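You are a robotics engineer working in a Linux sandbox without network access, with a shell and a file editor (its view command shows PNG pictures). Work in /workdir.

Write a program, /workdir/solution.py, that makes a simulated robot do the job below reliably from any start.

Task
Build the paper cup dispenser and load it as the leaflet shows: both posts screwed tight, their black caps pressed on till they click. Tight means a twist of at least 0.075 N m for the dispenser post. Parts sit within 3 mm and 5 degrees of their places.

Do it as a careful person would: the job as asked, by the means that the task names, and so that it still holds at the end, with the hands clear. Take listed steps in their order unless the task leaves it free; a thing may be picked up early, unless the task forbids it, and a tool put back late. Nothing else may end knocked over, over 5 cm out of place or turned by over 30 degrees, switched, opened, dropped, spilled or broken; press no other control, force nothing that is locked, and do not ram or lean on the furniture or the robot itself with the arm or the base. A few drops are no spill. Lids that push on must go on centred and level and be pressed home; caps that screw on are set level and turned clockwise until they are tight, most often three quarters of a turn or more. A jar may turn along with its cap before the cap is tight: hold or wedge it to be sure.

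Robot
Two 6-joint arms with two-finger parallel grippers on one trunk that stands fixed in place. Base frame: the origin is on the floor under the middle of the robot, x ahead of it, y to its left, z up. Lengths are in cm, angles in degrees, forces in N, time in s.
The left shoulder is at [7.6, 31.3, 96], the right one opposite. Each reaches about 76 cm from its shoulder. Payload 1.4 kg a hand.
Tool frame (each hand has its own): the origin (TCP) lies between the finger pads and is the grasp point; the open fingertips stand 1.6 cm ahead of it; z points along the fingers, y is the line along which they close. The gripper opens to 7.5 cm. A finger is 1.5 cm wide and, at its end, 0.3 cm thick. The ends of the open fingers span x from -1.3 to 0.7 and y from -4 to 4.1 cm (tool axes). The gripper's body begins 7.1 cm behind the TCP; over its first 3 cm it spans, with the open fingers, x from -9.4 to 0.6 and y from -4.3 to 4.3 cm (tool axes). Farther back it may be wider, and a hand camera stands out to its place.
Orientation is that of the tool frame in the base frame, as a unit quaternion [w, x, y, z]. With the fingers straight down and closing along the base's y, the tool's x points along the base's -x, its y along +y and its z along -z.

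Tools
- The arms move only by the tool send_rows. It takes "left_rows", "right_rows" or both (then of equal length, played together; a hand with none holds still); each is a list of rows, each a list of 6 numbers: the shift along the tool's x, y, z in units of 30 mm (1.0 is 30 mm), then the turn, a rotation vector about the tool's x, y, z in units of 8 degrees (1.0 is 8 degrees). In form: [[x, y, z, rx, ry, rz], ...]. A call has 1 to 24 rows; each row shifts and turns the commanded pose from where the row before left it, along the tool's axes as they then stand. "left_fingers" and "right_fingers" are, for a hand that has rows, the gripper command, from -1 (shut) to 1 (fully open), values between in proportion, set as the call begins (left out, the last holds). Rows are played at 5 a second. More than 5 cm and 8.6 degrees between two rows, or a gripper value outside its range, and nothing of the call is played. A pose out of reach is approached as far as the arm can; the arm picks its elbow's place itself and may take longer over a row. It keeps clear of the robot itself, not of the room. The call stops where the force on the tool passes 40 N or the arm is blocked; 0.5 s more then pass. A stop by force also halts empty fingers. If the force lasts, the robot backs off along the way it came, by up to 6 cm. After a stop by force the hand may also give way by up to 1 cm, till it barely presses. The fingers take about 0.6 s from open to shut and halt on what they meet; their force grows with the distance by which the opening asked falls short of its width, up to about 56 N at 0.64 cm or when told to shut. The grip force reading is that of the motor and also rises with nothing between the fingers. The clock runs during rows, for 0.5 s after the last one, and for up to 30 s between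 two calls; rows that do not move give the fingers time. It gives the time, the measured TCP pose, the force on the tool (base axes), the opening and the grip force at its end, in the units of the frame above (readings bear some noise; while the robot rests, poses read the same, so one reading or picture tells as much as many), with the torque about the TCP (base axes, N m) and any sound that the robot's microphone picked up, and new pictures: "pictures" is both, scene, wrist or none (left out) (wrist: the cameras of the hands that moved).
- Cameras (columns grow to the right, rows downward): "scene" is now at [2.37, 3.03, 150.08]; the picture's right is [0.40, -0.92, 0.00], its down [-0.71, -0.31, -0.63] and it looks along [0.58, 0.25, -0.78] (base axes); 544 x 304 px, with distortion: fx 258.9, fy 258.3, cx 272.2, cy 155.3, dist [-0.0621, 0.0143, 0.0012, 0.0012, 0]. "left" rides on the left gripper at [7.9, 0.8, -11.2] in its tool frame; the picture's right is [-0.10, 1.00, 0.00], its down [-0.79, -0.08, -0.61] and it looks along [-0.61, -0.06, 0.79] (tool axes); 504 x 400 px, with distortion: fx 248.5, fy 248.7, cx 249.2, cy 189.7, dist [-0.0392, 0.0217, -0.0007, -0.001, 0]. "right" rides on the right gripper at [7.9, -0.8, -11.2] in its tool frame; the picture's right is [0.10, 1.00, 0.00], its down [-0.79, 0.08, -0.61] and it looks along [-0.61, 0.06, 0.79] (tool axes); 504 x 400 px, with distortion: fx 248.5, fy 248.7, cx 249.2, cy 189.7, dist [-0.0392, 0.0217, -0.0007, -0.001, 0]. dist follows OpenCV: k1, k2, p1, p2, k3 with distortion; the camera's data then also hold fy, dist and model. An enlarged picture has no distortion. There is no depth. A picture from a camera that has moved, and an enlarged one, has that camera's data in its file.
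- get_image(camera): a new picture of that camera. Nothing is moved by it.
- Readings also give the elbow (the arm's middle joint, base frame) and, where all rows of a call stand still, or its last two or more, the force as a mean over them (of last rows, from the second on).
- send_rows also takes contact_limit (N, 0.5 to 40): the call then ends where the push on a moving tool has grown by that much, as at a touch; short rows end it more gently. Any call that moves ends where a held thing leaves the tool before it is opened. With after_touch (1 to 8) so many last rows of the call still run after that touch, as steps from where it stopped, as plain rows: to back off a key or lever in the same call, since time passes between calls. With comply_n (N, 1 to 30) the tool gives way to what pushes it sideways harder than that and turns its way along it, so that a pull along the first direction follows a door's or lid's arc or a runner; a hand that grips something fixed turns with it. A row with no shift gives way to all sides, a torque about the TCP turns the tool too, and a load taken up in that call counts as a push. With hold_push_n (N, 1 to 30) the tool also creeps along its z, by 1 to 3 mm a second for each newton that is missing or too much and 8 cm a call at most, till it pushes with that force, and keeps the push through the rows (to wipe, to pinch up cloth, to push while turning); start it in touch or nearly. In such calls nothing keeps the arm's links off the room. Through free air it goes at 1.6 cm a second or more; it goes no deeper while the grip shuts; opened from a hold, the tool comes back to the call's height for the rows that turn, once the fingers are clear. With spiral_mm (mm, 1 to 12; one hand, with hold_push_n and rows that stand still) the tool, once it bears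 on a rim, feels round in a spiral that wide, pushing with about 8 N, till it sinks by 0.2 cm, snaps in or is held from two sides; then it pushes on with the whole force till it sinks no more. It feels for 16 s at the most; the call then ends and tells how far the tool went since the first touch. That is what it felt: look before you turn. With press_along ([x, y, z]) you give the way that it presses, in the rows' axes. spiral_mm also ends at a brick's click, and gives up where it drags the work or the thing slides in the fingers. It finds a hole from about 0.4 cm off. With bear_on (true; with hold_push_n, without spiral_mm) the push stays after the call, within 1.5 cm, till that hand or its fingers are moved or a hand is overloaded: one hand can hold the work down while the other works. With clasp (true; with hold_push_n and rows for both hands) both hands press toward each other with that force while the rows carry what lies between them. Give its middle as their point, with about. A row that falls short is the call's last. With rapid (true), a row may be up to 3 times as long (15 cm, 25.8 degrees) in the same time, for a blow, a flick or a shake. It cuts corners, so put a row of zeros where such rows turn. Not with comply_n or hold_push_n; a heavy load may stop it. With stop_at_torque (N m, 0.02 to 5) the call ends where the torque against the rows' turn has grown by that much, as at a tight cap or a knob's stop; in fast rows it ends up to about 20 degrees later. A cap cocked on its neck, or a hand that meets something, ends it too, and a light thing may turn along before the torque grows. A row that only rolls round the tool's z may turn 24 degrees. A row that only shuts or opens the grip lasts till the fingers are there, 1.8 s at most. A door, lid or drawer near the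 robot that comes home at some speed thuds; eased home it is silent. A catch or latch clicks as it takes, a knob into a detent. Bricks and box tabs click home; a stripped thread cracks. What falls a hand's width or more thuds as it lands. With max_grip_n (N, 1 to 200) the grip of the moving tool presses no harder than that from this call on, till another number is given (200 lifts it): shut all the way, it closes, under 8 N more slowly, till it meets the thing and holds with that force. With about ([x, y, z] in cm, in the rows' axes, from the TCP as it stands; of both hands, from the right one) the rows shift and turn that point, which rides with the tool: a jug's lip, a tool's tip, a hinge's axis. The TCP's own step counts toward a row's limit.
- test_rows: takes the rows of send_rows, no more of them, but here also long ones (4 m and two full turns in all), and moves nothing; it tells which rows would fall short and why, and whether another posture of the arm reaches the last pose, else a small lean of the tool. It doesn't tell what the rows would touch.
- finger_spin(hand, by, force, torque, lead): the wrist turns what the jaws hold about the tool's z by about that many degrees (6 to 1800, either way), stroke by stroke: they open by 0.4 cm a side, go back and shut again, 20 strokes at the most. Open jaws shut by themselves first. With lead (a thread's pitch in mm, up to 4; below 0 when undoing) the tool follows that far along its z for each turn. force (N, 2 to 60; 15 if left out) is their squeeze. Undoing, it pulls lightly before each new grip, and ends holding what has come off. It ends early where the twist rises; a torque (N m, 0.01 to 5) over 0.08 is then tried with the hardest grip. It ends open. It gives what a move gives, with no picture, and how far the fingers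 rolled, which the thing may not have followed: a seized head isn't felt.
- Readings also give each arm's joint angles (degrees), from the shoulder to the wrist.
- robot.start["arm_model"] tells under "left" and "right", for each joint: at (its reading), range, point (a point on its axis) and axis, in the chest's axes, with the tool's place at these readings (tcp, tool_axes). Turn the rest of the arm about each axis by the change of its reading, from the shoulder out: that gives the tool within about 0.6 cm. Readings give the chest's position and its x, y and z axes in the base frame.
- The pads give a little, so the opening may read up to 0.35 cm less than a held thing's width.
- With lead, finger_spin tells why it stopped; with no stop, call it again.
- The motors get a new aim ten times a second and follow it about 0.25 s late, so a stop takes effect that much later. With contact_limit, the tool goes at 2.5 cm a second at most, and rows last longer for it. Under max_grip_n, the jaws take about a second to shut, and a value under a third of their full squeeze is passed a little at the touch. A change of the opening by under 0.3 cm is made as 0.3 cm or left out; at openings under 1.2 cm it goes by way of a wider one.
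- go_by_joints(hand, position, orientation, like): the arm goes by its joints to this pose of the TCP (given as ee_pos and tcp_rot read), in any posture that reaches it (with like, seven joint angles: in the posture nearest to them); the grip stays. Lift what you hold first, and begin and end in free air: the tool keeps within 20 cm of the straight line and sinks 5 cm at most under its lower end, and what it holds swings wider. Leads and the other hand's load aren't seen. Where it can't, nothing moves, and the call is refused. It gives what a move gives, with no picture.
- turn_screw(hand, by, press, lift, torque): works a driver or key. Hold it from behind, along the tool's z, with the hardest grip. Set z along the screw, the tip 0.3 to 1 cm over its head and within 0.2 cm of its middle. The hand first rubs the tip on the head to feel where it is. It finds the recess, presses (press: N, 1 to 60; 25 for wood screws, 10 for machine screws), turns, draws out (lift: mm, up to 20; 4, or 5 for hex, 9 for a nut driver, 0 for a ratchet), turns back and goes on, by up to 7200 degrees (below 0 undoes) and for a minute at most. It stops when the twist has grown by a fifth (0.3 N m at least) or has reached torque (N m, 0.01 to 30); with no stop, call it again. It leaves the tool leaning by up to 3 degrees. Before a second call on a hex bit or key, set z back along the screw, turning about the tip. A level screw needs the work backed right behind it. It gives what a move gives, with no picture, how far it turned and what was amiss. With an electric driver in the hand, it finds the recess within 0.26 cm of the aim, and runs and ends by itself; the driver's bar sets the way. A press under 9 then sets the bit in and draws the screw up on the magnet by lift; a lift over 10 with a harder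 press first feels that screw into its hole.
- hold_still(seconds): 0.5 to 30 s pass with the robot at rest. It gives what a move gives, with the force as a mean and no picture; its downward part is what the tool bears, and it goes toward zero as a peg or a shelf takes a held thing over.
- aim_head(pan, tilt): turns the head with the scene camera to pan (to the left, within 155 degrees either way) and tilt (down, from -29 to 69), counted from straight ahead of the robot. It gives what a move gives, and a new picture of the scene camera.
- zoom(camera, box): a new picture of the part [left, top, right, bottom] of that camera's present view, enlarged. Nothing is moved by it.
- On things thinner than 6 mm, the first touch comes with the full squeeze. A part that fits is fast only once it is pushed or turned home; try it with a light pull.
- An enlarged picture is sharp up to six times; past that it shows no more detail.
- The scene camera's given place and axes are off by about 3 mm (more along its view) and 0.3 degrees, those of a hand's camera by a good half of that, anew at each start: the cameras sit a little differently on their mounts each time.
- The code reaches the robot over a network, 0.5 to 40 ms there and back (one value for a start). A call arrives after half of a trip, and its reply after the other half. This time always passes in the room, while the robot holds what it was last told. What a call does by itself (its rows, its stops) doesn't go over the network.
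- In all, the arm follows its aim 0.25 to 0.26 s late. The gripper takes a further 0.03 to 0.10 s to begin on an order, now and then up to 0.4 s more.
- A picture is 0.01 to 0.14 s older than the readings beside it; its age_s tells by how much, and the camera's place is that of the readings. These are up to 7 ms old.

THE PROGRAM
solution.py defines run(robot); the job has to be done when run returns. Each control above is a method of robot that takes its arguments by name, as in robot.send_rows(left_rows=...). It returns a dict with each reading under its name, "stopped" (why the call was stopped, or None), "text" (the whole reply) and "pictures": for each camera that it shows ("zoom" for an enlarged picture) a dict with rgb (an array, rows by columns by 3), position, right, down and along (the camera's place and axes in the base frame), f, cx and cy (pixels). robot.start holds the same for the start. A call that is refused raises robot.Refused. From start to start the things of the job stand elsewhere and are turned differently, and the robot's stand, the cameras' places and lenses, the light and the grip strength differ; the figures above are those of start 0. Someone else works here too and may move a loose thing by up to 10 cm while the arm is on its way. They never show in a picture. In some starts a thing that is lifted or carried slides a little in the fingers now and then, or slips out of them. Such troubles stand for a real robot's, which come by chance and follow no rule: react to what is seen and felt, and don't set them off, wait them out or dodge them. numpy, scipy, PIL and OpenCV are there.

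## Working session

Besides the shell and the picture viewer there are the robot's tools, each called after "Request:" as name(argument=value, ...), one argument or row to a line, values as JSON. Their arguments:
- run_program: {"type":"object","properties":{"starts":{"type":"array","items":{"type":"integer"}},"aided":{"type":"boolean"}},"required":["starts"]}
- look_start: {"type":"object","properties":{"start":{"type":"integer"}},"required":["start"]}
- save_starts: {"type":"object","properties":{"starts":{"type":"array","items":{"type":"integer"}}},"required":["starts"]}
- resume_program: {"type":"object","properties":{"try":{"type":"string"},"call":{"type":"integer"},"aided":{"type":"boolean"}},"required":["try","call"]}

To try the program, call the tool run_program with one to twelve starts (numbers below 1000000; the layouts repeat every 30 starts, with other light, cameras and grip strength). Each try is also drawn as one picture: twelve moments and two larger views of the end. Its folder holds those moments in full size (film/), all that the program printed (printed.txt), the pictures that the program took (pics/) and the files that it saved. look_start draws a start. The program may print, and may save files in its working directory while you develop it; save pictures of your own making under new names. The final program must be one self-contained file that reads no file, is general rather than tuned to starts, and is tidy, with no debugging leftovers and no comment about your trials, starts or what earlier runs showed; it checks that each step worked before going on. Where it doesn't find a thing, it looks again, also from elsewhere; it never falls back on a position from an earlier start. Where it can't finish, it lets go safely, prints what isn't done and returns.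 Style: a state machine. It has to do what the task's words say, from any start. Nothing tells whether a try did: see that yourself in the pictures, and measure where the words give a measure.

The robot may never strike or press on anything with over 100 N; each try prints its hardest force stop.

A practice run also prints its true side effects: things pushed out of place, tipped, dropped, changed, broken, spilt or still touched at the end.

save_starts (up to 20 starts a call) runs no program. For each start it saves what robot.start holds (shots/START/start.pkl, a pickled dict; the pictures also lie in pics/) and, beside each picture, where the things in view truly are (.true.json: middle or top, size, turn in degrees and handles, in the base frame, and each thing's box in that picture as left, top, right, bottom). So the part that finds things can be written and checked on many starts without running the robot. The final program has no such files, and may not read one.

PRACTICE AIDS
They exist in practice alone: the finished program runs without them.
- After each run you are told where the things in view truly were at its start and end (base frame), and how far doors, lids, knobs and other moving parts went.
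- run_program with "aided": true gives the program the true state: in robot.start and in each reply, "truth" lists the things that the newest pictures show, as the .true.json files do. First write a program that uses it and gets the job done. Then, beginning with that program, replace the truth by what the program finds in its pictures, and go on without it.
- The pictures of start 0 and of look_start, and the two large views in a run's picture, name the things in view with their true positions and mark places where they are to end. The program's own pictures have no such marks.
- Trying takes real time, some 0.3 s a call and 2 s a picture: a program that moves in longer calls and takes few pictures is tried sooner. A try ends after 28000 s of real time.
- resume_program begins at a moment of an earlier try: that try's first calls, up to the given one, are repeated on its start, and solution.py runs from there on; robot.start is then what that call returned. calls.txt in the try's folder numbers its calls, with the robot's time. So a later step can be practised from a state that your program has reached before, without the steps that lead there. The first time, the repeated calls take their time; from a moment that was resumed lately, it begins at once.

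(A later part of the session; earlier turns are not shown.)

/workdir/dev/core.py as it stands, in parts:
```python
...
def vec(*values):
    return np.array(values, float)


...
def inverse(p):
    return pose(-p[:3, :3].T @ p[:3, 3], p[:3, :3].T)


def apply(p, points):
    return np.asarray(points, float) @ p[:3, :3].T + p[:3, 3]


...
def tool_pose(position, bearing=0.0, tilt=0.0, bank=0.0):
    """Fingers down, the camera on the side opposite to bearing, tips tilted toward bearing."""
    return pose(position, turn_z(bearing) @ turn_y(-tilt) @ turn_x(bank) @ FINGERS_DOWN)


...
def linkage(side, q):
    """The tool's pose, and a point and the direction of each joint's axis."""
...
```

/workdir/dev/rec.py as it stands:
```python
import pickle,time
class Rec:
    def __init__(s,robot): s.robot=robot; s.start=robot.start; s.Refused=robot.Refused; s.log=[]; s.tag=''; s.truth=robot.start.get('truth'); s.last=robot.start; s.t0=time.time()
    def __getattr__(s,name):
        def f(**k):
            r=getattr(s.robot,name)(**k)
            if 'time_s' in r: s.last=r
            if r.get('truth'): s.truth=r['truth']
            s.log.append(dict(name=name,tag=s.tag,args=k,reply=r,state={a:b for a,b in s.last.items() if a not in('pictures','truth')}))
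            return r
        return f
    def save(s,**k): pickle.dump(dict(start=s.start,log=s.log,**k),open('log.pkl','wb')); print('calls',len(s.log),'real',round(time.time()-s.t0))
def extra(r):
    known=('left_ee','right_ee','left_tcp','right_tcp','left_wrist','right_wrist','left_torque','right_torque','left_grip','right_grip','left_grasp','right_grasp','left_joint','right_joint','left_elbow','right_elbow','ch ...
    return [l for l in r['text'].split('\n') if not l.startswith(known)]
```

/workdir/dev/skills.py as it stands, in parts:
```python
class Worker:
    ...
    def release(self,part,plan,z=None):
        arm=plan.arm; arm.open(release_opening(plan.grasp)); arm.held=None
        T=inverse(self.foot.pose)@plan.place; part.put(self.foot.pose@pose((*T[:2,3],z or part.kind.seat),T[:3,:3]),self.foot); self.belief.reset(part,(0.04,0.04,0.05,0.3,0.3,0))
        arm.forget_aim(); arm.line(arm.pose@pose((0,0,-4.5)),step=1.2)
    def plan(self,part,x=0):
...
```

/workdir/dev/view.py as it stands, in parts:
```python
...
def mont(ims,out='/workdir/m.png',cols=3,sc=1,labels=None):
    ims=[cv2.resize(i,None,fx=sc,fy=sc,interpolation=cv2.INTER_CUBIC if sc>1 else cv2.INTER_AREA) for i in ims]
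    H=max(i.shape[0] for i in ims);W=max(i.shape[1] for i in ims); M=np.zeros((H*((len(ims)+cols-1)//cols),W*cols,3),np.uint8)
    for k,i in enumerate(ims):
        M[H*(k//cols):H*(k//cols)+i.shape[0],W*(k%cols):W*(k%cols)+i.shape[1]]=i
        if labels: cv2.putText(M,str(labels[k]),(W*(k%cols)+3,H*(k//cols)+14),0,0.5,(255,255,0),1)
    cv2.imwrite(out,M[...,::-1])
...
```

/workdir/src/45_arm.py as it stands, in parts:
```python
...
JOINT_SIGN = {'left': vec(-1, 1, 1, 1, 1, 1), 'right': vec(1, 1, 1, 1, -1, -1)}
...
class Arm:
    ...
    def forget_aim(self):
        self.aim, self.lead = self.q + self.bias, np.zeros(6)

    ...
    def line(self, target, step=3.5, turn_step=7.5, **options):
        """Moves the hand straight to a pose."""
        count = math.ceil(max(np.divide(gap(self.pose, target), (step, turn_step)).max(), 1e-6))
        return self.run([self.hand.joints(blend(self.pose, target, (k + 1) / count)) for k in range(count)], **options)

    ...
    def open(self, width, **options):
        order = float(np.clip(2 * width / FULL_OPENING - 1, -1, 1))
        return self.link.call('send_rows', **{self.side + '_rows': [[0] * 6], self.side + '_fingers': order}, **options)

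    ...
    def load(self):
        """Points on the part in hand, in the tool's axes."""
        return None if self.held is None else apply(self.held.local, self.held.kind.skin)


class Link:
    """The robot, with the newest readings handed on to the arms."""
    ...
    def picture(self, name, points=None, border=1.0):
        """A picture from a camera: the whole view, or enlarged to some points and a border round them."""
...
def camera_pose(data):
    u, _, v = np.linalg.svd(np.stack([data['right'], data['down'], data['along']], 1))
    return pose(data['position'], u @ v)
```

Request:
run_program(
  starts=[13],
  aided=true,
)

```text
start 13: the program ran to its end; ended at 448 s after 255 calls; force stops 0; side effects: none; picture: runs/016_start13/film.png
truly, at the start (base frame, cm): dispenser foot middle [49.5, 2.9, 74.1], turned -78.0 degrees; blue ring plate middle [44.3, 37.0, 75.0], turned 0.0 degrees; rubber collar middle [47.3, 26.0, 74.9], turned -90.0 degrees; clear dispenser tube middle [64.7, 34.3, 78.0], turned -90.0 degrees; white ring plate middle [44.3, -24.0, 75.0], turned 0.0 degrees; tasting cup stack middle [70.8, -15.1, 78.6], turned 122.0 degrees; dispenser lid middle [45.3, -15.5, 75.2], turned 104.0 degrees; dispenser post middle [57.8, 38.5, 83.1], turned -90.0 degrees; dispenser post middle [57.8, -25.5, 83.1], turned -90.0 degrees; post cap middle [42.4, 16.2, 74.0], turned -153.0 degrees; post cap middle [35.4, -12.0, 74.8], turned 56.0 degrees; first dispenser parts board middle [48.3, 31.5, 73.9], turned -90.0 degrees; second dispenser parts board middle [48.3, -18.5, 73.9], turned -90.0 degrees
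truly, at the end (base frame, cm): dispenser foot middle [49.6, 2.9, 74.1], turned -77.0 degrees; blue ring plate middle [44.3, 37.0, 75.0], turned 0.0 degrees; rubber collar middle [47.3, 26.0, 74.9], turned -90.0 degrees; clear dispenser tube middle [64.7, 34.3, 78.0], turned -90.0 degrees; white ring plate middle [44.3, -24.0, 75.0], turned 0.0 degrees; tasting cup stack middle [70.8, -15.1, 78.6], turned 122.0 degrees; dispenser lid middle [45.3, -15.5, 75.2], turned 104.0 degrees; dispenser post middle [48.4, 8.0, 83.5], turned -121.0 degrees; dispenser post middle [50.7, -2.1, 83.5], turned -57.0 degrees; post cap middle [42.4, 16.2, 74.0], turned -153.0 degrees; post cap middle [35.4, -12.0, 74.8], turned 56.0 degrees; second dispenser parts board middle [48.3, -18.5, 73.9], turned -90.0 degrees; first dispenser parts board middle [48.3, 31.5, 73.9], turned -90.0 degrees; dispenser leaflet middle [81.8, 14.1, 86.3], turned -83.0 degrees
.  ] [0.03 0.02 0.04]
 hover True post 0.69/236 [ 5.26 -0.17  2.61  0.34  0.  ] seen-pred [-0.   -0.   -0.02 -0.01  0.  ] [0.03 0.02 0.04]
 lowered 0.5703828391627042 [5.2  0.26 1.67 0.18 0.  ] [([-5.2, -0.0, 10.6], 0), ([5.2, 0.1, 11.0], 0)]
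 stroke range [-76  76] [-60  60]
 stroke 0 60 0 1.1 33.3 [-0.12, 0.16, 0.11] [ 0.1  -0.16 -2.07  1.57 -0.69 -1.62] None [] [(-116.0, 74.6)]
 stroke 1 180 [-0.18  0.05 -0.6 ] 1.1 33.2 [-0.29, 0.18, 0.08] [-0.    0.25 -2.84  1.91 -0.9  -1.61] None [] [(124.0, 74.6)]
 stroke 2 300 [-0.13  0.05 -0.47] 1.1 34.1 [-0.06, -0.12, 0.05] [ 0.04 -0.58 -1.72  0.99 -0.97 -1.15] None [] [(5.0, 74.5)]
 stroke 3 420 [-0.05 -0.01 -0.24] 1.1 33.1 [-0.06, 0.01, 0.08] [ 0.09  0.3  -1.9   1.21 -0.3  -1.69] None [] [(-112.0, 74.5)]
 stroke 4 540 [-0.03  0.05 -0.12] 1.1 31.5 [-0.07, -0.01, 0.07] [ 0.05  0.05 -1.56  0.86 -0.37 -1.59] None [] [(128.0, 74.5)]
 stroke 5 660 [ 0.03  0.05 -0.11] 1.1 34.3 [-0.11, 0.1, 0.01] [ 0.15  0.02 -1.42  0.68 -0.87 -1.57] None [] [(8.0, 74.4)]
 stroke 6 780 [-0.01 -0.04 -0.08] 1.11 33.9 [-0.17, 0.12, 0.04] [ 0.03  0.84 -3.29  2.33 -0.57 -1.72] None [] [(-110.0, 74.4)]
 stroke 7 900 [ 0.05  0.11 -0.14] 1.11 30.5 [-0.2, 0.09, 0.03] [-0.02  0.56 -2.46  1.38 -0.4  -1.72] None [] [(131.0, 74.4)]
 stroke 8 1020 [ 0.02 -0.06 -0.14] 1.11 33.7 [-0.07, -0.01, 0.11] [ 0.19  0.66 -2.57  1.8  -0.55 -1.51] None [] [(11.0, 74.3)]
 stroke 9 1140 [ 0.08  0.09 -0.05] 1.1 34.0 [-0.19, 0.18, 0.04] [ 0.05  0.82 -2.91  1.69 -0.71 -1.56] None [] [(-108.0, 74.3)]
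 stroke 10 1260 [ 0.01  0.01 -0.13] 1.1 32.2 [-0.12, 0.08, 0.06] [ 0.09  0.67 -2.56  1.5  -0.66 -1.75] None [] [(134.0, 74.3)]
 stroke 11 1380 [-0.04 -0.13 -0.05] 1.1 33.2 [-0.16, 0.17, 0.1] [ 0.18  0.33 -2.55  1.62 -0.52 -1.76] None [] [(15.0, 74.2)]
 stroke 12 1444 [-0.16  0.01 -0.28] 1.1 34.8 [0.03, 0.03, -0.06] [ 0.02 -1.17 -0.8   0.09 -0.41 -0.55] stopped in row 12 (right hand): the torque grew by the amount asked; the commanded pose is now the measured one ['stopped in row 12 (right hand): the torque grew by the amount asked; the commanded pose is now the measured one'] [(-51.0, 74.2)]
 stroke 13 1448 [0.08 0.16 0.02] 1.11 32.6 [0.07, 0.24, -0.09] [ 0.03 -1.23 -0.8  -0.15 -0.27 -0.78] stopped in row 4 (right hand): the torque grew by the amount asked; the commanded pose is now the measured one ['stopped in row 4 (right hand): the torque grew by the amount asked; the commanded pose is now the measured one'] [(-56.0, 74.2)]
checkpoint posts call 255
calls 255 real 687
```

```bash
cd /workdir; cut -c1-200 runs/016_start13/printed.txt | head -32; cat > t.py <<'E'
exec(open('/workdir/dev/lab.py').read())
out=pickle.load(open('runs/016_start13/stiff.pkl','rb'))
for j in range(6):
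    v=[]
    for d,q,F,M in out[2*j:2*j+2]:
        T,P,A=linkage('right',q); tau=np.array([A[i]@(vec(*M)+np.cross((T[:3,3]-P[i])/100,F)) for i in range(6)]); v.append((d,tau,q))
    print(j,v[0][0]-v[1][0],v[0][1]-v[1][1],v[0][2]-v[1][2],'K %.1f'%np.degrees(-(v[0][1]-v[1][1])[j]/(v[0][0]-v[1][0])[j]))
E
python t.py; tail -22 runs/016_start13/calls.txt
```

```text
post left 0.1 1.2 tilt 28
 pre post 0.50/259
 grip 1.2 1.11 31.2 [-0.03  0.01  0.03]
 held post 0.63/80 [-0.03 -0.   -0.04  0.97  1.79  0.  ] 1.11
 hover False post 0.66/315 [-5.27  0.19  2.62  0.22  0.  ] seen-pred [-0.07  0.11 -0.05 -0.02  0.  ] [0.02 0.02 0.02]
 hover True post 0.67/313 [-5.25  0.03  2.64  0.41  0.  ] seen-pred [-0.03  0.02 -0.02  0.    0.  ] [0.02 0.02 0.02]
 lowered 0.5004179479945066 [-5.25 -0.04  1.6   0.76  0.  ] [([-5.3, 0.0, 10.9], 0)]
 stroke range [-92  96] [-60  60]
 stroke 0 60 0 1.11 30.9 [-0.08, -0.15, 0.09] [ 0.11  0.64 -0.38 -0.49 -0.43 -0.17] None [] [(172.0, 74.6)]
 stroke 1 180 [-0.28  0.18 -0.47] 1.1 34.4 [0.01, -0.11, 0.07] [ 0.24  1.06 -0.44  0.27 -0.62 -0.42] None [] [(54.0, 74.6)]
 stroke 2 300 [ 0.08 -0.03  0.2 ] 1.1 33.5 [0.19, -0.27, 0.07] [ 0.15  0.98 -0.51  0.25 -0.74 -0.34] None [] [(-64.0, 74.5)]
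 stroke 3 420 [ 0.14 -0.04  0.08] 1.09 31.0 [0.11, 0.0, 0.06] [ 0.06  1.54 -1.35  0.7  -0.6  -0.52] None [] [(176.0, 74.5)]
 stroke 4 540 [-0.02 -0.06 -0.02] 1.1 33.5 [0.01, -0.26, 0.09] [ 0.17  0.78 -0.08 -0.33 -0.58 -0.28] None [] [(58.0, 74.5)]
 stroke 5 660 [-0.08  0.04 -0.24] 1.1 33.0 [0.0, -0.15, 0.09] [ 0.11  0.99  0.07 -0.56 -0.46 -0.29] None [] [(-59.0, 74.4)]
 stroke 6 780 [-0.01 -0.07 -0.09] 1.1 30.6 [0.02, -0.14, 0.07] [ 0.1   1.13 -0.51  0.12 -0.66 -0.22] None [] [(-179.0, 74.4)]
 stroke 7 900 [ 0.07 -0.01 -0.03] 1.1 32.9 [0.03, -0.15, 0.03] [-0.03  0.99 -0.35 -0.27 -0.51 -0.03] None [] [(61.0, 74.4)]
 stroke 8 1020 [-0.09 -0.01 -0.13] 1.1 33.1 [0.11, -0.01, 0.11] [ 0.1   1.08 -0.48  0.2  -0.64 -0.5 ] None [] [(-56.0, 74.3)]
 stroke 9 1140 [-0.02  0.11 -0.11] 1.09 33.8 [0.01, -0.34, 0.07] [-0.02  0.95 -0.23 -0.23 -0.66 -0.03] None [] [(-174.0, 74.3)]
 stroke 10 1260 [ 0.05  0.01 -0.11] 1.09 32.7 [0.06, -0.14, 0.07] [ 0.08  1.23 -0.64  0.28 -0.89 -0.64] None [] [(66.0, 74.3)]
 stroke 11 1380 [ 0.03 -0.   -0.1 ] 1.11 31.5 [0.21, -0.16, 0.09] [-0.1   1.11 -0.61  0.12 -0.4  -0.31] None [] [(-54.0, 74.2)]
 stroke 12 1452 [-0.13 -0.04 -0.13] 1.1 33.2 [0.1, -0.06, -0.11] [-0.04 -0.03 -0.19  0.33 -0.08  0.11] stopped in row 13 (left hand): the torque grew by the amount asked; the commanded pose is now the
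 stroke 13 1456 [ 0.06 -0.1   0.01] 1.1 32.7 [0.14, 0.01, -0.07] [-0.07 -0.07 -0.25  0.24 -0.14 -0.14] stopped in row 5 (left hand): the torque grew by the amount asked; the commanded pose is now the 
post right 0.1 1.2 tilt 28
 pre post 0.48/261
 grip 1.2 1.1 33.0 [-0.07  0.02  0.04]
 held post 0.59/82 [ 0.02  0.04 -0.08  0.22  1.67  0.  ] 1.1
 hover True post 0.63/330 [ 5.26 -0.05  2.51  0.06  0.  ] seen-pred [ 0.06  0.   -0.05 -0.36  0.  ] [0.02 0.02 0.02]
 hover True post 0.65/331 [ 5.2  -0.01  2.54  0.3   0.  ] seen-pred [ 0.01  0.01 -0.02  0.13  0.  ] [0.02 0.02 0.02]
 lowered 1.1688936625228052 [5.15 0.14 2.27 0.45 0.  ] [([-5.2, -0.0, 10.6], 0), ([5.0, -0.0, 11.6], 1)]
 hover True post 0.68/236 [ 5.37 -0.12  2.54  0.34  0.  ] seen-pred [0.09 0.03 0.01 0.05 0.  ] [0.03 0.02 0.04]
 hover True post 0.66/238 [ 5.24 -0.1   2.51  0.1   0.  ] seen-pred [-0.03  0.02  0.01  0.    0.  ] [0.03 0.02 0.05]
 lowered 1.133515185879773 [ 5.23 -0.01  2.23  0.11  0.  ] [([-5.2, -0.0, 10.6], 0), ([5.2, -0.2, 11.5], 1)]
0 [ 3.    0.27 -0.13  0.08  1.1   0.5 ] [-4.87 -3.38 -4.41 -3.17 -0.78  0.56] [ 1.   -0.27  0.13 -0.08 -1.1  -0.5 ] K 93.1
1 [-0.08  4.4   0.66 -0.43 -0.02 -0.01] [ 0.96 -3.14  0.46  2.36  0.48 -0.34] [ 0.08  0.6  -0.66  0.43  0.02  0.01] K 40.9
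2 [ 0.05  0.73  3.22  1.56 -0.21 -0.01] [-0.95 -3.32 -2.65 -0.98 -0.08  0.02] [-0.05 -0.73  1.78 -1.56  0.21  0.01] K 47.2
3 [ 0.09 -0.01  0.03  7.43 -0.   -0.21] [ 0.6   0.19 -0.74 -1.1   0.27  0.07] [-0.09  0.01 -0.03  0.57  0.    0.21] K 8.5
4 [ 0.32 -0.35  0.47 -0.56  5.7  -0.79] [-0.04  1.99  2.07  1.26 -0.62 -0.18] [-0.32  0.35 -0.47  0.56  2.3   0.79] K 6.2
5 [-0.06  0.34 -0.7  -0.27 -0.58  2.89] [ 0.22  1.26  1.94  1.64  0.23 -0.55] [ 0.06 -0.34  0.7   0.27  0.58  5.11] K 10.8
234 419.6 s get_image
235 423.8 s send_rows
236 428.5 s send_rows
237 428.5 s get_image
238 431.5 s send_rows
239 433.8 s send_rows
240 433.8 s get_image
241 434.8 s send_rows
242 435.7 s send_rows
243 436.7 s send_rows
244 437.7 s send_rows
245 438.6 s send_rows
246 439.6 s send_rows
247 440.5 s send_rows
248 441.4 s send_rows
249 442.4 s send_rows
250 443.3 s send_rows
251 444.4 s send_rows
252 445.3 s send_rows
253 446.1 s send_rows
254 447.0 s send_rows
255 448.3 s send_rows
```

```bash
cd /workdir; cat > t.py <<'E'
exec(open('/workdir/dev/lab.py').read())
ims=[]
for s in range(30):
    st=pickle.load(open(f'shots/{s}/start.pkl','rb')); d=st['pictures']['scene']; C=camera_pose(d)
    xs,ys=np.meshgrid(np.linspace(95,20,225),np.linspace(65,-50,345),indexing='ij'); P=np.stack([xs,ys,0*xs+73.5],-1); L=apply(inverse(C),P)
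    u,_=cv2.projectPoints(L.reshape(-1,3),np.zeros(3),np.zeros(3),np.array([[d['f'],0,d['cx']],[0,d['fy'],d['cy']],[0,0,1]]),np.array(d['dist']))
    u=u.reshape(225,345,2).astype(np.float32); ims.append(cv2.remap(d['rgb'],u[...,0],u[...,1],cv2.INTER_CUBIC))
mont(ims,cols=5,labels=range(30))
E
python t.py
```

```text
(no output)
```

View /workdir/m.png

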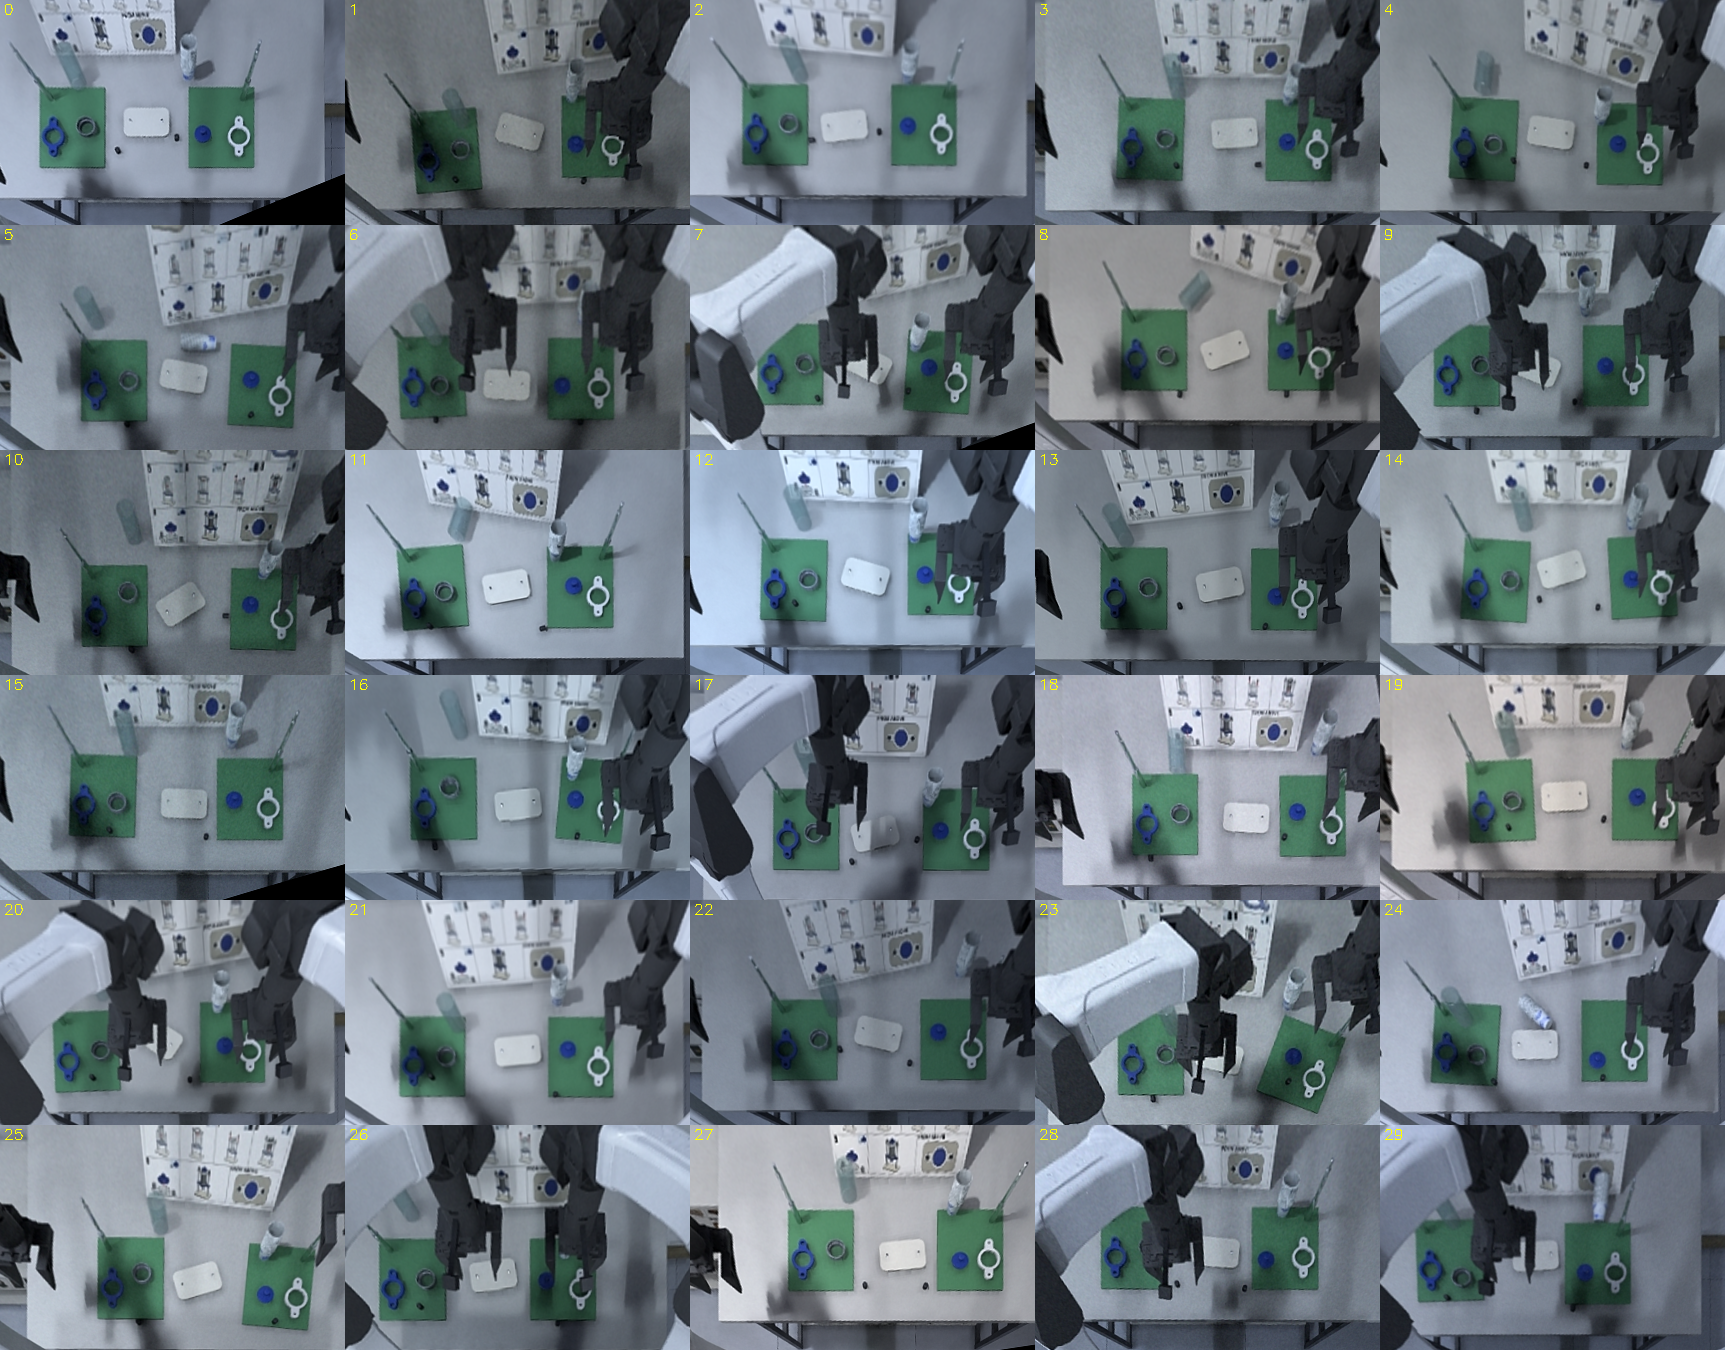

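```bash
cd /workdir; sed -i 's/self.aim, self.lead = self.q + self.bias, np.zeros(6)/self.aim, self.lead = self.q, np.zeros(6)/' src/45_arm.py; sed -i 's/        arm.forget_aim(); arm.line(arm.pose@pose((0,0,-4.5))/        arm.line(arm.pose@pose((0,0,-4.5))/' dev/skills.py
cat > t.py <<'E'
exec(open('/workdir/dev/lab.py').read())
A=[]
for s in range(30):
    st=pickle.load(open(f'shots/{s}/start.pkl','rb')); A.append(np.r_[st['left_ee_pos'],st['right_ee_pos'],st['head pan, tilt'],st['pictures']['scene']['position'],st['left_tcp_rot']])
print(np.min(A,0),np.max(A,0),sep='\n')
E
python t.py
cat > solution.py <<'E'
exec(open('/workdir/dev/lab.py').read())
def go(R):
    link=Link(R)
    for a in link.arms.values():
        s=JOINT_SIGN[a.side][4]; a.line(tool_pose((20,46*s,99),35*s,0),step=4.5)
    for x in (40,68):
        for y in (38,5,-28):
            link.picture('scene',np.array(list(itertools.product((x-16,x+16),(y-19,y+19),(73,76)))),0)
    link.picture('scene',np.array(list(itertools.product((24,84),(-47,57),(73,80)))),0)
    R.get_image(camera='scene')
E
```

```text
[ 24.21   4.69  94.79  24.74 -59.    95.04  -6.9   48.     0.98  -0.94 148.02  -0.01  -0.     1.    -0.01]
[ 37.04  53.52 101.51  35.85  -8.02 101.81  23.5   68.8    3.28   3.03 150.49   0.01   0.     1.     0.01]
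```

Request:
run_program(
  starts=[30,31,32,33,34,35,36,37,38,39,40,41],
  aided=true,
)

```text
start 30: the program ran to its end; ended at 3 s after 10 calls; force stops 0; side effects: none; picture: runs/017_start30/film.png
truly, at the start (base frame, cm): dispenser foot middle [54.8, 16.5, 74.1], turned -90.0 degrees; blue ring plate middle [49.3, 47.0, 75.0], turned 0.0 degrees; rubber collar middle [52.3, 36.0, 74.9], turned -90.0 degrees; clear dispenser tube middle [69.2, 39.4, 78.4], turned 72.0 degrees; white ring plate middle [49.3, -14.0, 75.0], turned 0.0 degrees; tasting cup stack middle [71.0, 2.6, 78.6], turned -23.0 degrees; dispenser lid middle [50.4, -2.2, 75.2], turned -24.0 degrees; dispenser post middle [62.8, 48.5, 83.1], turned -90.0 degrees; dispenser post middle [62.8, -15.5, 83.1], turned -90.0 degrees; post cap middle [45.4, 26.1, 74.0], turned -112.0 degrees; post cap middle [49.7, 6.4, 74.0], turned -138.0 degrees; first dispenser parts board middle [53.3, 41.5, 73.9], turned -90.0 degrees
truly, at the end (base frame, cm): dispenser foot middle [54.8, 16.5, 74.1], turned -90.0 degrees; blue ring plate middle [49.3, 47.0, 75.0], turned 0.0 degrees; rubber collar middle [52.3, 36.0, 74.9], turned -90.0 degrees; clear dispenser tube middle [69.2, 39.4, 78.4], turned 72.0 degrees; white ring plate middle [49.3, -14.0, 75.0], turned 0.0 degrees; tasting cup stack middle [71.0, 2.6, 78.6], turned -23.0 degrees; dispenser lid middle [50.4, -2.2, 75.2], turned -24.0 degrees; dispenser post middle [62.8, 48.5, 83.1], turned -90.0 degrees; dispenser post middle [62.8, -15.5, 83.1], turned -90.0 degrees; post cap middle [45.4, 26.1, 74.0], turned -112.0 degrees; post cap middle [49.7, 6.4, 74.0], turned -138.0 degrees; first dispenser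 parts board middle [53.3, 41.5, 73.9], turned -90.0 degrees
calls 10 real 8

start 31: the program ran to its end; ended at 3 s after 10 calls; force stops 0; side effects: none; picture: runs/017_start31/film.png
truly, at the start (base frame, cm): dispenser foot middle [49.8, 6.5, 74.1], turned -107.0 degrees; blue ring plate middle [39.5, 36.4, 75.0], turned 4.0 degrees; rubber collar middle [43.3, 25.6, 74.9], turned -86.0 degrees; clear dispenser tube middle [53.8, 25.6, 78.8], turned 138.0 degrees; white ring plate middle [44.3, -24.0, 75.0], turned 0.0 degrees; tasting cup stack middle [61.2, -10.8, 79.4], turned -171.0 degrees; dispenser lid middle [45.2, -12.0, 75.2], turned -113.0 degrees; dispenser post middle [52.9, 38.9, 83.1], turned -86.0 degrees; dispenser post middle [57.8, -25.5, 83.1], turned -90.0 degrees; post cap middle [33.9, 27.6, 74.8], turned -72.0 degrees; post cap middle [33.4, -14.7, 74.0], turned 92.0 degrees; second dispenser parts board middle [48.3, -18.5, 73.9], turned -90.0 degrees; first dispenser parts board middle [43.9, 31.2, 73.9], turned -86.0 degrees
truly, at the end (base frame, cm): dispenser foot middle [49.8, 6.5, 74.1], turned -107.0 degrees; blue ring plate middle [39.5, 36.4, 75.0], turned 4.0 degrees; rubber collar middle [43.3, 25.6, 74.9], turned -86.0 degrees; clear dispenser tube middle [53.8, 25.6, 78.8], turned 138.0 degrees; white ring plate middle [44.3, -24.0, 75.0], turned 0.0 degrees; tasting cup stack middle [61.2, -10.8, 79.4], turned -171.0 degrees; dispenser lid middle [45.2, -12.0, 75.2], turned -113.0 degrees; dispenser post middle [52.9, 38.9, 83.1], turned -86.0 degrees; dispenser post middle [57.8, -25.5, 83.1], turned -90.0 degrees; post cap middle [33.9, 27.6, 74.8], turned -72.0 degrees; post cap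 middle [33.4, -14.7, 74.0], turned 92.0 degrees; first dispenser parts board middle [43.9, 31.2, 73.9], turned -86.0 degrees
calls 10 real 8

start 32: the program ran to its end; ended at 4 s after 10 calls; force stops 0; side effects: none; picture: runs/017_start32/film.png
truly, at the start (base frame, cm): dispenser foot middle [52.7, 13.2, 74.1], turned -83.0 degrees; blue ring plate middle [49.3, 42.0, 75.0], turned 0.0 degrees; rubber collar middle [52.3, 31.0, 74.9], turned -90.0 degrees; clear dispenser tube middle [70.2, 28.2, 78.0], turned -86.0 degrees; white ring plate middle [49.3, -19.0, 75.0], turned 0.0 degrees; tasting cup stack middle [69.0, -8.1, 78.6], turned -108.0 degrees; dispenser lid middle [52.3, -8.0, 75.2], turned -90.0 degrees; dispenser post middle [62.8, 43.5, 83.1], turned -90.0 degrees; dispenser post middle [62.8, -20.5, 83.1], turned -90.0 degrees; post cap middle [48.0, 23.9, 73.8], turned -174.0 degrees; post cap middle [50.8, 1.5, 74.0], turned -133.0 degrees; second dispenser parts board middle [53.3, -13.5, 73.9], turned -90.0 degrees; first dispenser parts board middle [53.3, 36.5, 73.9], turned -90.0 degrees
truly, at the end (base frame, cm): dispenser foot middle [52.7, 13.2, 74.1], turned -83.0 degrees; blue ring plate middle [49.3, 42.0, 75.0], turned 0.0 degrees; rubber collar middle [52.3, 31.0, 74.9], turned -90.0 degrees; clear dispenser tube middle [70.2, 28.2, 78.0], turned -86.0 degrees; white ring plate middle [49.3, -19.0, 75.0], turned 0.0 degrees; tasting cup stack middle [69.0, -8.1, 78.6], turned -108.0 degrees; dispenser lid middle [52.3, -8.0, 75.2], turned -90.0 degrees; dispenser post middle [62.8, 43.5, 83.1], turned -90.0 degrees; dispenser post middle [62.8, -20.5, 83.1], turned -90.0 degrees; post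 cap middle [48.0, 23.9, 73.8], turned -174.0 degrees; post cap middle [50.8, 1.5, 74.0], turned -133.0 degrees; first dispenser parts board middle [53.3, 36.5, 73.9], turned -90.0 degrees
calls 10 real 9

start 33: the program ran to its end; ended at 4 s after 10 calls; force stops 0; side effects: none; picture: runs/017_start33/film.png
truly, at the start (base frame, cm): dispenser foot middle [50.2, -2.1, 74.1], turned -85.0 degrees; blue ring plate middle [44.8, 31.5, 75.0], turned -2.0 degrees; rubber collar middle [47.4, 20.4, 74.9], turned -92.0 degrees; clear dispenser tube middle [64.8, 16.6, 78.4], turned -85.0 degrees; white ring plate middle [44.3, -29.0, 75.0], turned 0.0 degrees; tasting cup stack middle [61.2, -19.8, 79.4], turned 84.0 degrees; dispenser lid middle [47.1, -19.4, 75.2], turned 120.0 degrees; dispenser post middle [58.3, 32.6, 83.1], turned -92.0 degrees; post cap middle [39.1, 17.0, 74.8], turned -178.0 degrees; post cap middle [39.9, -9.9, 73.8], turned 6.0 degrees; second dispenser parts board middle [48.3, -23.5, 73.9], turned -90.0 degrees; first dispenser parts board middle [48.6, 25.9, 73.9], turned -92.0 degrees
truly, at the end (base frame, cm): dispenser foot middle [50.2, -2.1, 74.1], turned -85.0 degrees; blue ring plate middle [44.8, 31.5, 75.0], turned -2.0 degrees; rubber collar middle [47.4, 20.4, 74.9], turned -92.0 degrees; clear dispenser tube middle [64.8, 16.6, 78.4], turned -85.0 degrees; white ring plate middle [44.3, -29.0, 75.0], turned 0.0 degrees; tasting cup stack middle [61.2, -19.8, 79.4], turned 84.0 degrees; dispenser lid middle [47.1, -19.4, 75.2], turned 120.0 degrees; dispenser post middle [58.3, 32.6, 83.1], turned -92.0 degrees; dispenser post middle [57.8, -30.5, 83.1], turned -90.0 degrees; post cap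 middle [39.1, 17.0, 74.8], turned -178.0 degrees; post cap middle [39.9, -9.9, 73.8], turned 6.0 degrees; first dispenser parts board middle [48.6, 25.9, 73.9], turned -92.0 degrees; second dispenser parts board middle [48.3, -23.5, 73.9], turned -90.0 degrees
calls 10 real 7

start 34: the program ran to its end; ended at 4 s after 10 calls; force stops 0; side effects: none; picture: runs/017_start34/film.png
truly, at the start (base frame, cm): dispenser foot middle [50.4, 7.7, 74.1], turned -98.0 degrees; blue ring plate middle [44.8, 35.8, 75.0], turned -3.0 degrees; rubber collar middle [45.6, 26.2, 74.9], turned -47.0 degrees; clear dispenser tube middle [68.3, 29.1, 75.7], turned 83.0 degrees; white ring plate middle [43.0, -24.0, 75.0], turned 0.0 degrees; tasting cup stack middle [54.7, -8.6, 79.4], turned 59.0 degrees; dispenser lid middle [46.4, -14.3, 75.2], turned 9.0 degrees; dispenser post middle [58.4, 36.6, 83.1], turned -93.0 degrees; dispenser post middle [56.5, -25.6, 83.1], turned -90.0 degrees; post cap middle [40.8, 19.9, 74.8], turned -8.0 degrees; post cap middle [39.7, -4.0, 74.0], turned -30.0 degrees; second dispenser parts board middle [47.0, -18.5, 73.9], turned -90.0 degrees; first dispenser parts board middle [48.6, 30.1, 73.9], turned -93.0 degrees
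truly, at the end (base frame, cm): dispenser foot middle [50.4, 7.7, 74.1], turned -98.0 degrees; blue ring plate middle [44.8, 35.8, 75.0], turned -3.0 degrees; rubber collar middle [45.6, 26.2, 74.9], turned -47.0 degrees; clear dispenser tube middle [68.3, 29.1, 75.7], turned 83.0 degrees; white ring plate middle [43.0, -24.0, 75.0], turned 0.0 degrees; tasting cup stack middle [54.7, -8.6, 79.4], turned 59.0 degrees; dispenser lid middle [46.4, -14.3, 75.2], turned 9.0 degrees; dispenser post middle [58.4, 36.6, 83.1], turned -93.0 degrees; dispenser post middle [56.5, -25.6, 83.1], turned -90.0 degrees; post cap middle [40.8, 19.9, 74.8], turned -8.0 degrees; post cap middle [39.7, -4.0, 74.0], turned -30.0 degrees; first dispenser parts board middle [48.6, 30.1, 73.9], turned -93.0 degrees
calls 10 real 8

start 35: the program ran to its end; ended at 5 s after 10 calls; force stops 0; side effects: none; picture: runs/017_start35/film.png
truly, at the start (base frame, cm): dispenser foot middle [44.4, 3.2, 74.1], turned -101.0 degrees; blue ring plate middle [39.3, 32.0, 75.0], turned 0.0 degrees; rubber collar middle [42.3, 21.0, 74.9], turned -90.0 degrees; clear dispenser tube middle [63.3, 32.3, 78.0], turned -46.0 degrees; white ring plate middle [37.2, -28.3, 75.0], turned -3.0 degrees; tasting cup stack middle [54.8, -1.7, 75.4], turned 176.0 degrees; dispenser lid middle [43.0, -19.0, 75.2], turned -75.0 degrees; dispenser post middle [52.8, 33.5, 83.1], turned -90.0 degrees; dispenser post middle [50.6, -30.5, 83.1], turned -93.0 degrees; post cap middle [28.5, 22.1, 74.0], turned 38.0 degrees; post cap middle [31.4, -18.9, 74.8], turned 34.0 degrees; second dispenser parts board middle [41.5, -23.0, 73.9], turned -93.0 degrees; first dispenser parts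 board middle [43.3, 26.5, 73.9], turned -90.0 degrees
truly, at the end (base frame, cm): dispenser foot middle [44.4, 3.2, 74.1], turned -101.0 degrees; blue ring plate middle [39.3, 32.0, 75.0], turned 0.0 degrees; rubber collar middle [42.3, 21.0, 74.9], turned -90.0 degrees; clear dispenser tube middle [63.3, 32.3, 78.0], turned -46.0 degrees; white ring plate middle [37.2, -28.3, 75.0], turned -3.0 degrees; tasting cup stack middle [54.8, -1.7, 75.4], turned 176.0 degrees; dispenser lid middle [43.0, -19.0, 75.2], turned -75.0 degrees; dispenser post middle [52.8, 33.5, 83.1], turned -90.0 degrees; dispenser post middle [50.6, -30.5, 83.1], turned -93.0 degrees; post cap middle [28.5, 22.1, 74.0], turned 38.0 degrees; post cap middle [31.4, -18.9, 74.8], turned 34.0 degrees; second dispenser parts board middle [41.5, -23.0, 73.9], turned -93.0 degrees; first dispenser parts board middle [43.3, 26.5, 73.9], turned -90.0 degrees
calls 10 real 9

start 36: the program ran to its end; ended at 5 s after 10 calls; force stops 0; side effects: none; picture: runs/017_start36/film.png
truly, at the start (base frame, cm): dispenser foot middle [41.0, 11.0, 74.1], turned -94.0 degrees; blue ring plate middle [39.7, 41.4, 75.0], turned 2.0 degrees; rubber collar middle [40.0, 32.6, 74.9], turned 89.0 degrees; clear dispenser tube middle [56.8, 34.8, 78.8], turned 85.0 degrees; white ring plate middle [39.3, -19.0, 75.0], turned 0.0 degrees; tasting cup stack middle [63.2, -14.2, 78.6], turned -178.0 degrees; dispenser lid middle [40.4, -7.2, 75.2], turned -76.0 degrees; dispenser post middle [53.1, 43.5, 83.1], turned -88.0 degrees; dispenser post middle [52.8, -20.5, 83.1], turned -90.0 degrees; post cap middle [29.4, 34.5, 73.8], turned -93.0 degrees; post cap middle [28.6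, -13.3, 74.0], turned 128.0 degrees; second dispenser parts board middle [43.3, -13.5, 73.9], turned -90.0 degrees; first dispenser parts board middle [43.9, 36.1, 73.9], turned -88.0 degrees
truly, at the end (base frame, cm): dispenser foot middle [41.0, 11.0, 74.1], turned -94.0 degrees; blue ring plate middle [39.7, 41.4, 75.0], turned 2.0 degrees; rubber collar middle [40.0, 32.6, 74.9], turned 89.0 degrees; clear dispenser tube middle [56.8, 34.8, 78.8], turned 85.0 degrees; white ring plate middle [39.3, -19.0, 75.0], turned 0.0 degrees; tasting cup stack middle [63.2, -14.2, 78.6], turned -178.0 degrees; dispenser lid middle [40.4, -7.2, 75.2], turned -76.0 degrees; dispenser post middle [53.1, 43.5, 83.1], turned -88.0 degrees; dispenser post middle [52.8, -20.5, 83.1], turned -90.0 degrees; post cap middle [29.4, 34.5, 73.8], turned -93.0 degrees; post cap middle [28.6, -13.3, 74.0], turned 128.0 degrees; first dispenser parts board middle [43.9, 36.1, 73.9], turned -88.0 degrees
calls 10 real 9

start 37: the program ran to its end; ended at 4 s after 10 calls; force stops 0; side effects: none; picture: runs/017_start37/film.png
truly, at the start (base frame, cm): dispenser foot middle [48.3, 5.6, 74.1], turned -116.0 degrees; blue ring plate middle [44.3, 37.0, 75.0], turned 0.0 degrees; rubber collar middle [47.3, 26.0, 74.9], turned -90.0 degrees; clear dispenser tube middle [71.0, 27.2, 78.0], turned 133.0 degrees; white ring plate middle [41.6, -23.5, 75.0], turned -4.0 degrees; tasting cup stack middle [54.1, -10.4, 79.4], turned -98.0 degrees; dispenser lid middle [46.8, -14.8, 75.2], turned 178.0 degrees; dispenser post middle [57.8, 38.5, 83.1], turned -90.0 degrees; dispenser post middle [54.9, -25.9, 83.1], turned -94.0 degrees; post cap middle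 [36.4, 22.0, 74.8], turned -155.0 degrees; post cap middle [38.9, -8.0, 74.8], turned 98.0 degrees; second dispenser parts board middle [45.9, -18.3, 73.9], turned -94.0 degrees; first dispenser parts board middle [48.3, 31.5, 73.9], turned -90.0 degrees
truly, at the end (base frame, cm): dispenser foot middle [48.3, 5.6, 74.1], turned -116.0 degrees; blue ring plate middle [44.3, 37.0, 75.0], turned 0.0 degrees; rubber collar middle [47.3, 26.0, 74.9], turned -90.0 degrees; clear dispenser tube middle [71.0, 27.2, 78.0], turned 133.0 degrees; white ring plate middle [41.6, -23.5, 75.0], turned -4.0 degrees; tasting cup stack middle [54.1, -10.4, 79.4], turned -98.0 degrees; dispenser lid middle [46.8, -14.8, 75.2], turned 178.0 degrees; dispenser post middle [57.8, 38.5, 83.1], turned -90.0 degrees; dispenser post middle [54.9, -25.9, 83.1], turned -94.0 degrees; post cap middle [36.4, 22.0, 74.8], turned -155.0 degrees; post cap middle [38.9, -8.0, 74.8], turned 98.0 degrees; first dispenser parts board middle [48.3, 31.5, 73.9], turned -90.0 degrees
calls 10 real 9

start 38: the program ran to its end; ended at 4 s after 10 calls; force stops 0; side effects: none; picture: runs/017_start38/film.png
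truly, at the start (base frame, cm): dispenser foot middle [52.8, 2.0, 74.1], turned -69.0 degrees; blue ring plate middle [49.2, 31.2, 75.0], turned 0.0 degrees; rubber collar middle [50.0, 21.2, 74.9], turned 26.0 degrees; clear dispenser tube middle [70.8, 11.8, 75.7], turned 50.0 degrees; white ring plate middle [49.3, -29.0, 75.0], turned 0.0 degrees; tasting cup stack middle [63.0, -16.6, 79.4], turned 118.0 degrees; dispenser lid middle [52.3, -18.0, 75.2], turned -90.0 degrees; dispenser post middle [62.7, 32.7, 83.1], turned -90.0 degrees; dispenser post middle [62.8, -30.5, 83.1], turned -90.0 degrees; post cap middle [38.0, 17.0, 73.8], turned 82.0 degrees; post cap middle [38.2, -18.6, 73.8], turned -94.0 degrees; second dispenser parts board middle [53.3, -23.5, 73.9], turned -90.0 degrees; first dispenser parts board middle [53.2, 25.7, 73.9], turned -90.0 degrees
truly, at the end (base frame, cm): dispenser foot middle [52.8, 2.0, 74.1], turned -69.0 degrees; blue ring plate middle [49.2, 31.2, 75.0], turned 0.0 degrees; rubber collar middle [50.0, 21.2, 74.9], turned 26.0 degrees; clear dispenser tube middle [70.8, 11.8, 75.7], turned 50.0 degrees; white ring plate middle [49.3, -29.0, 75.0], turned 0.0 degrees; tasting cup stack middle [63.0, -16.6, 79.4], turned 118.0 degrees; dispenser lid middle [52.3, -18.0, 75.2], turned -90.0 degrees; dispenser post middle [62.7, 32.7, 83.1], turned -90.0 degrees; dispenser post middle [62.8, -30.5, 83.1], turned -90.0 degrees; post cap middle [38.0, 17.0, 73.8], turned 82.0 degrees; post cap middle [38.2, -18.6, 73.8], turned -94.0 degrees
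calls 10 real 9

start 39: the program ran to its end; ended at 4 s after 10 calls; force stops 0; side effects: none; picture: runs/017_start39/film.png
truly, at the start (base frame, cm): dispenser foot middle [47.6, 13.1, 74.1], turned -112.0 degrees; blue ring plate middle [44.3, 42.0, 75.0], turned 0.0 degrees; rubber collar middle [47.3, 31.0, 74.9], turned -90.0 degrees; clear dispenser tube middle [67.5, 33.2, 78.0], turned -55.0 degrees; white ring plate middle [44.3, -19.0, 75.0], turned 0.0 degrees; tasting cup stack middle [66.7, -3.5, 78.6], turned -127.0 degrees; dispenser lid middle [47.5, -9.9, 75.2], turned -98.0 degrees; dispenser post middle [57.8, 43.5, 83.1], turned -90.0 degrees; dispenser post middle [57.8, -20.5, 83.1], turned -90.0 degrees; post cap middle [32.9, 33.0, 73.8], turned 81.0 degrees; post cap middle [36.0, 0.2, 74.0], turned 82.0 degrees; second dispenser parts board middle [48.3, -13.5, 73.9], turned -90.0 degrees; first dispenser parts board middle [48.3, 36.5, 73.9], turned -90.0 degrees
truly, at the end (base frame, cm): dispenser foot middle [47.6, 13.1, 74.1], turned -112.0 degrees; blue ring plate middle [44.3, 42.0, 75.0], turned 0.0 degrees; rubber collar middle [47.3, 31.0, 74.9], turned -90.0 degrees; clear dispenser tube middle [67.5, 33.2, 78.0], turned -55.0 degrees; white ring plate middle [44.3, -19.0, 75.0], turned 0.0 degrees; tasting cup stack middle [66.7, -3.5, 78.6], turned -127.0 degrees; dispenser lid middle [47.5, -9.9, 75.2], turned -98.0 degrees; dispenser post middle [57.8, 43.5, 83.1], turned -90.0 degrees; dispenser post middle [57.8, -20.5, 83.1], turned -90.0 degrees; post cap middle [32.9, 33.0, 73.8], turned 81.0 degrees; post cap middle [36.0, 0.2, 74.0], turned 82.0 degrees; first dispenser parts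 board middle [48.3, 36.5, 73.9], turned -90.0 degrees
calls 10 real 8

start 40: the program ran to its end; ended at 5 s after 10 calls; force stops 0; side effects: none; picture: runs/017_start40/film.png
truly, at the start (base frame, cm): dispenser foot middle [43.5, 4.4, 74.1], turned -58.0 degrees; blue ring plate middle [39.3, 32.0, 75.0], turned 0.0 degrees; rubber collar middle [46.6, 21.4, 74.9], turned 31.0 degrees; clear dispenser tube middle [66.7, 19.8, 78.0], turned 149.0 degrees; white ring plate middle [37.8, -28.7, 75.0], turned -1.0 degrees; tasting cup stack middle [53.3, -23.1, 79.4], turned -42.0 degrees; dispenser lid middle [42.8, -18.6, 75.2], turned 52.0 degrees; dispenser post middle [52.8, 33.5, 83.1], turned -90.0 degrees; dispenser post middle [51.3, -30.5, 83.1], turned -91.0 degrees; post cap middle [28.3, 20.8, 74.0], turned -150.0 degrees; post cap middle [39.7, -10.6, 73.8], turned 178.0 degrees; second dispenser parts board middle [41.9, -23.3, 73.9], turned -91.0 degrees; first dispenser parts board middle [43.3, 26.5, 73.9], turned -90.0 degrees; dispenser leaflet middle [73.1, -7.9, 86.3], turned -89.0 degrees
truly, at the end (base frame, cm): dispenser foot middle [43.5, 4.4, 74.1], turned -58.0 degrees; blue ring plate middle [39.3, 32.0, 75.0], turned 0.0 degrees; rubber collar middle [46.6, 21.4, 74.9], turned 31.0 degrees; clear dispenser tube middle [66.7, 19.8, 78.0], turned 149.0 degrees; white ring plate middle [37.8, -28.7, 75.0], turned -1.0 degrees; tasting cup stack middle [53.3, -23.1, 79.4], turned -42.0 degrees; dispenser lid middle [42.8, -18.6, 75.2], turned 52.0 degrees; dispenser post middle [52.8, 33.5, 83.1], turned -90.0 degrees; dispenser post middle [51.3, -30.5, 83.1], turned -91.0 degrees; post cap middle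 [28.3, 20.8, 74.0], turned -150.0 degrees; post cap middle [39.7, -10.6, 73.8], turned 178.0 degrees; first dispenser parts board middle [43.3, 26.5, 73.9], turned -90.0 degrees; second dispenser parts board middle [41.9, -23.3, 73.9], turned -91.0 degrees
calls 10 real 9

start 41: the program ran to its end; ended at 4 s after 10 calls; force stops 0; side effects: none; picture: runs/017_start41/film.png
truly, at the start (base frame, cm): dispenser foot middle [48.3, 11.1, 74.1], turned -80.0 degrees; blue ring plate middle [44.1, 40.9, 75.0], turned 4.0 degrees; rubber collar middle [45.9, 31.1, 74.9], turned 167.0 degrees; clear dispenser tube middle [68.8, 25.5, 75.7], turned -108.0 degrees; white ring plate middle [44.3, -19.0, 75.0], turned 0.0 degrees; tasting cup stack middle [58.2, -5.2, 79.4], turned 117.0 degrees; dispenser lid middle [48.1, -11.1, 75.2], turned 178.0 degrees; dispenser post middle [57.4, 43.3, 83.1], turned -86.0 degrees; dispenser post middle [57.8, -20.5, 83.1], turned -90.0 degrees; post cap middle [35.1, 36.2, 74.8], turned -176.0 degrees; post cap middle [34.5, -0.8, 73.8], turned 18.0 degrees; second dispenser parts board middle [48.3, -13.5, 73.9], turned -90.0 degrees; first dispenser parts board middle [48.5, 35.7, 73.9], turned -86.0 degrees
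truly, at the end (base frame, cm): dispenser foot middle [48.3, 11.1, 74.1], turned -80.0 degrees; blue ring plate middle [44.1, 40.9, 75.0], turned 4.0 degrees; rubber collar middle [45.9, 31.1, 74.9], turned 167.0 degrees; clear dispenser tube middle [68.8, 25.5, 75.7], turned -108.0 degrees; white ring plate middle [44.3, -19.0, 75.0], turned 0.0 degrees; tasting cup stack middle [58.2, -5.2, 79.4], turned 117.0 degrees; dispenser lid middle [48.1, -11.1, 75.2], turned 178.0 degrees; dispenser post middle [57.4, 43.3, 83.1], turned -86.0 degrees; dispenser post middle [57.8, -20.5, 83.1], turned -90.0 degrees; post cap middle [35.1, 36.2, 74.8], turned -176.0 degrees; post cap middle [34.5, -0.8, 73.8], turned 18.0 degrees; first dispenser parts board middle [48.5, 35.7, 73.9], turned -86.0 degrees
calls 10 real 9
```

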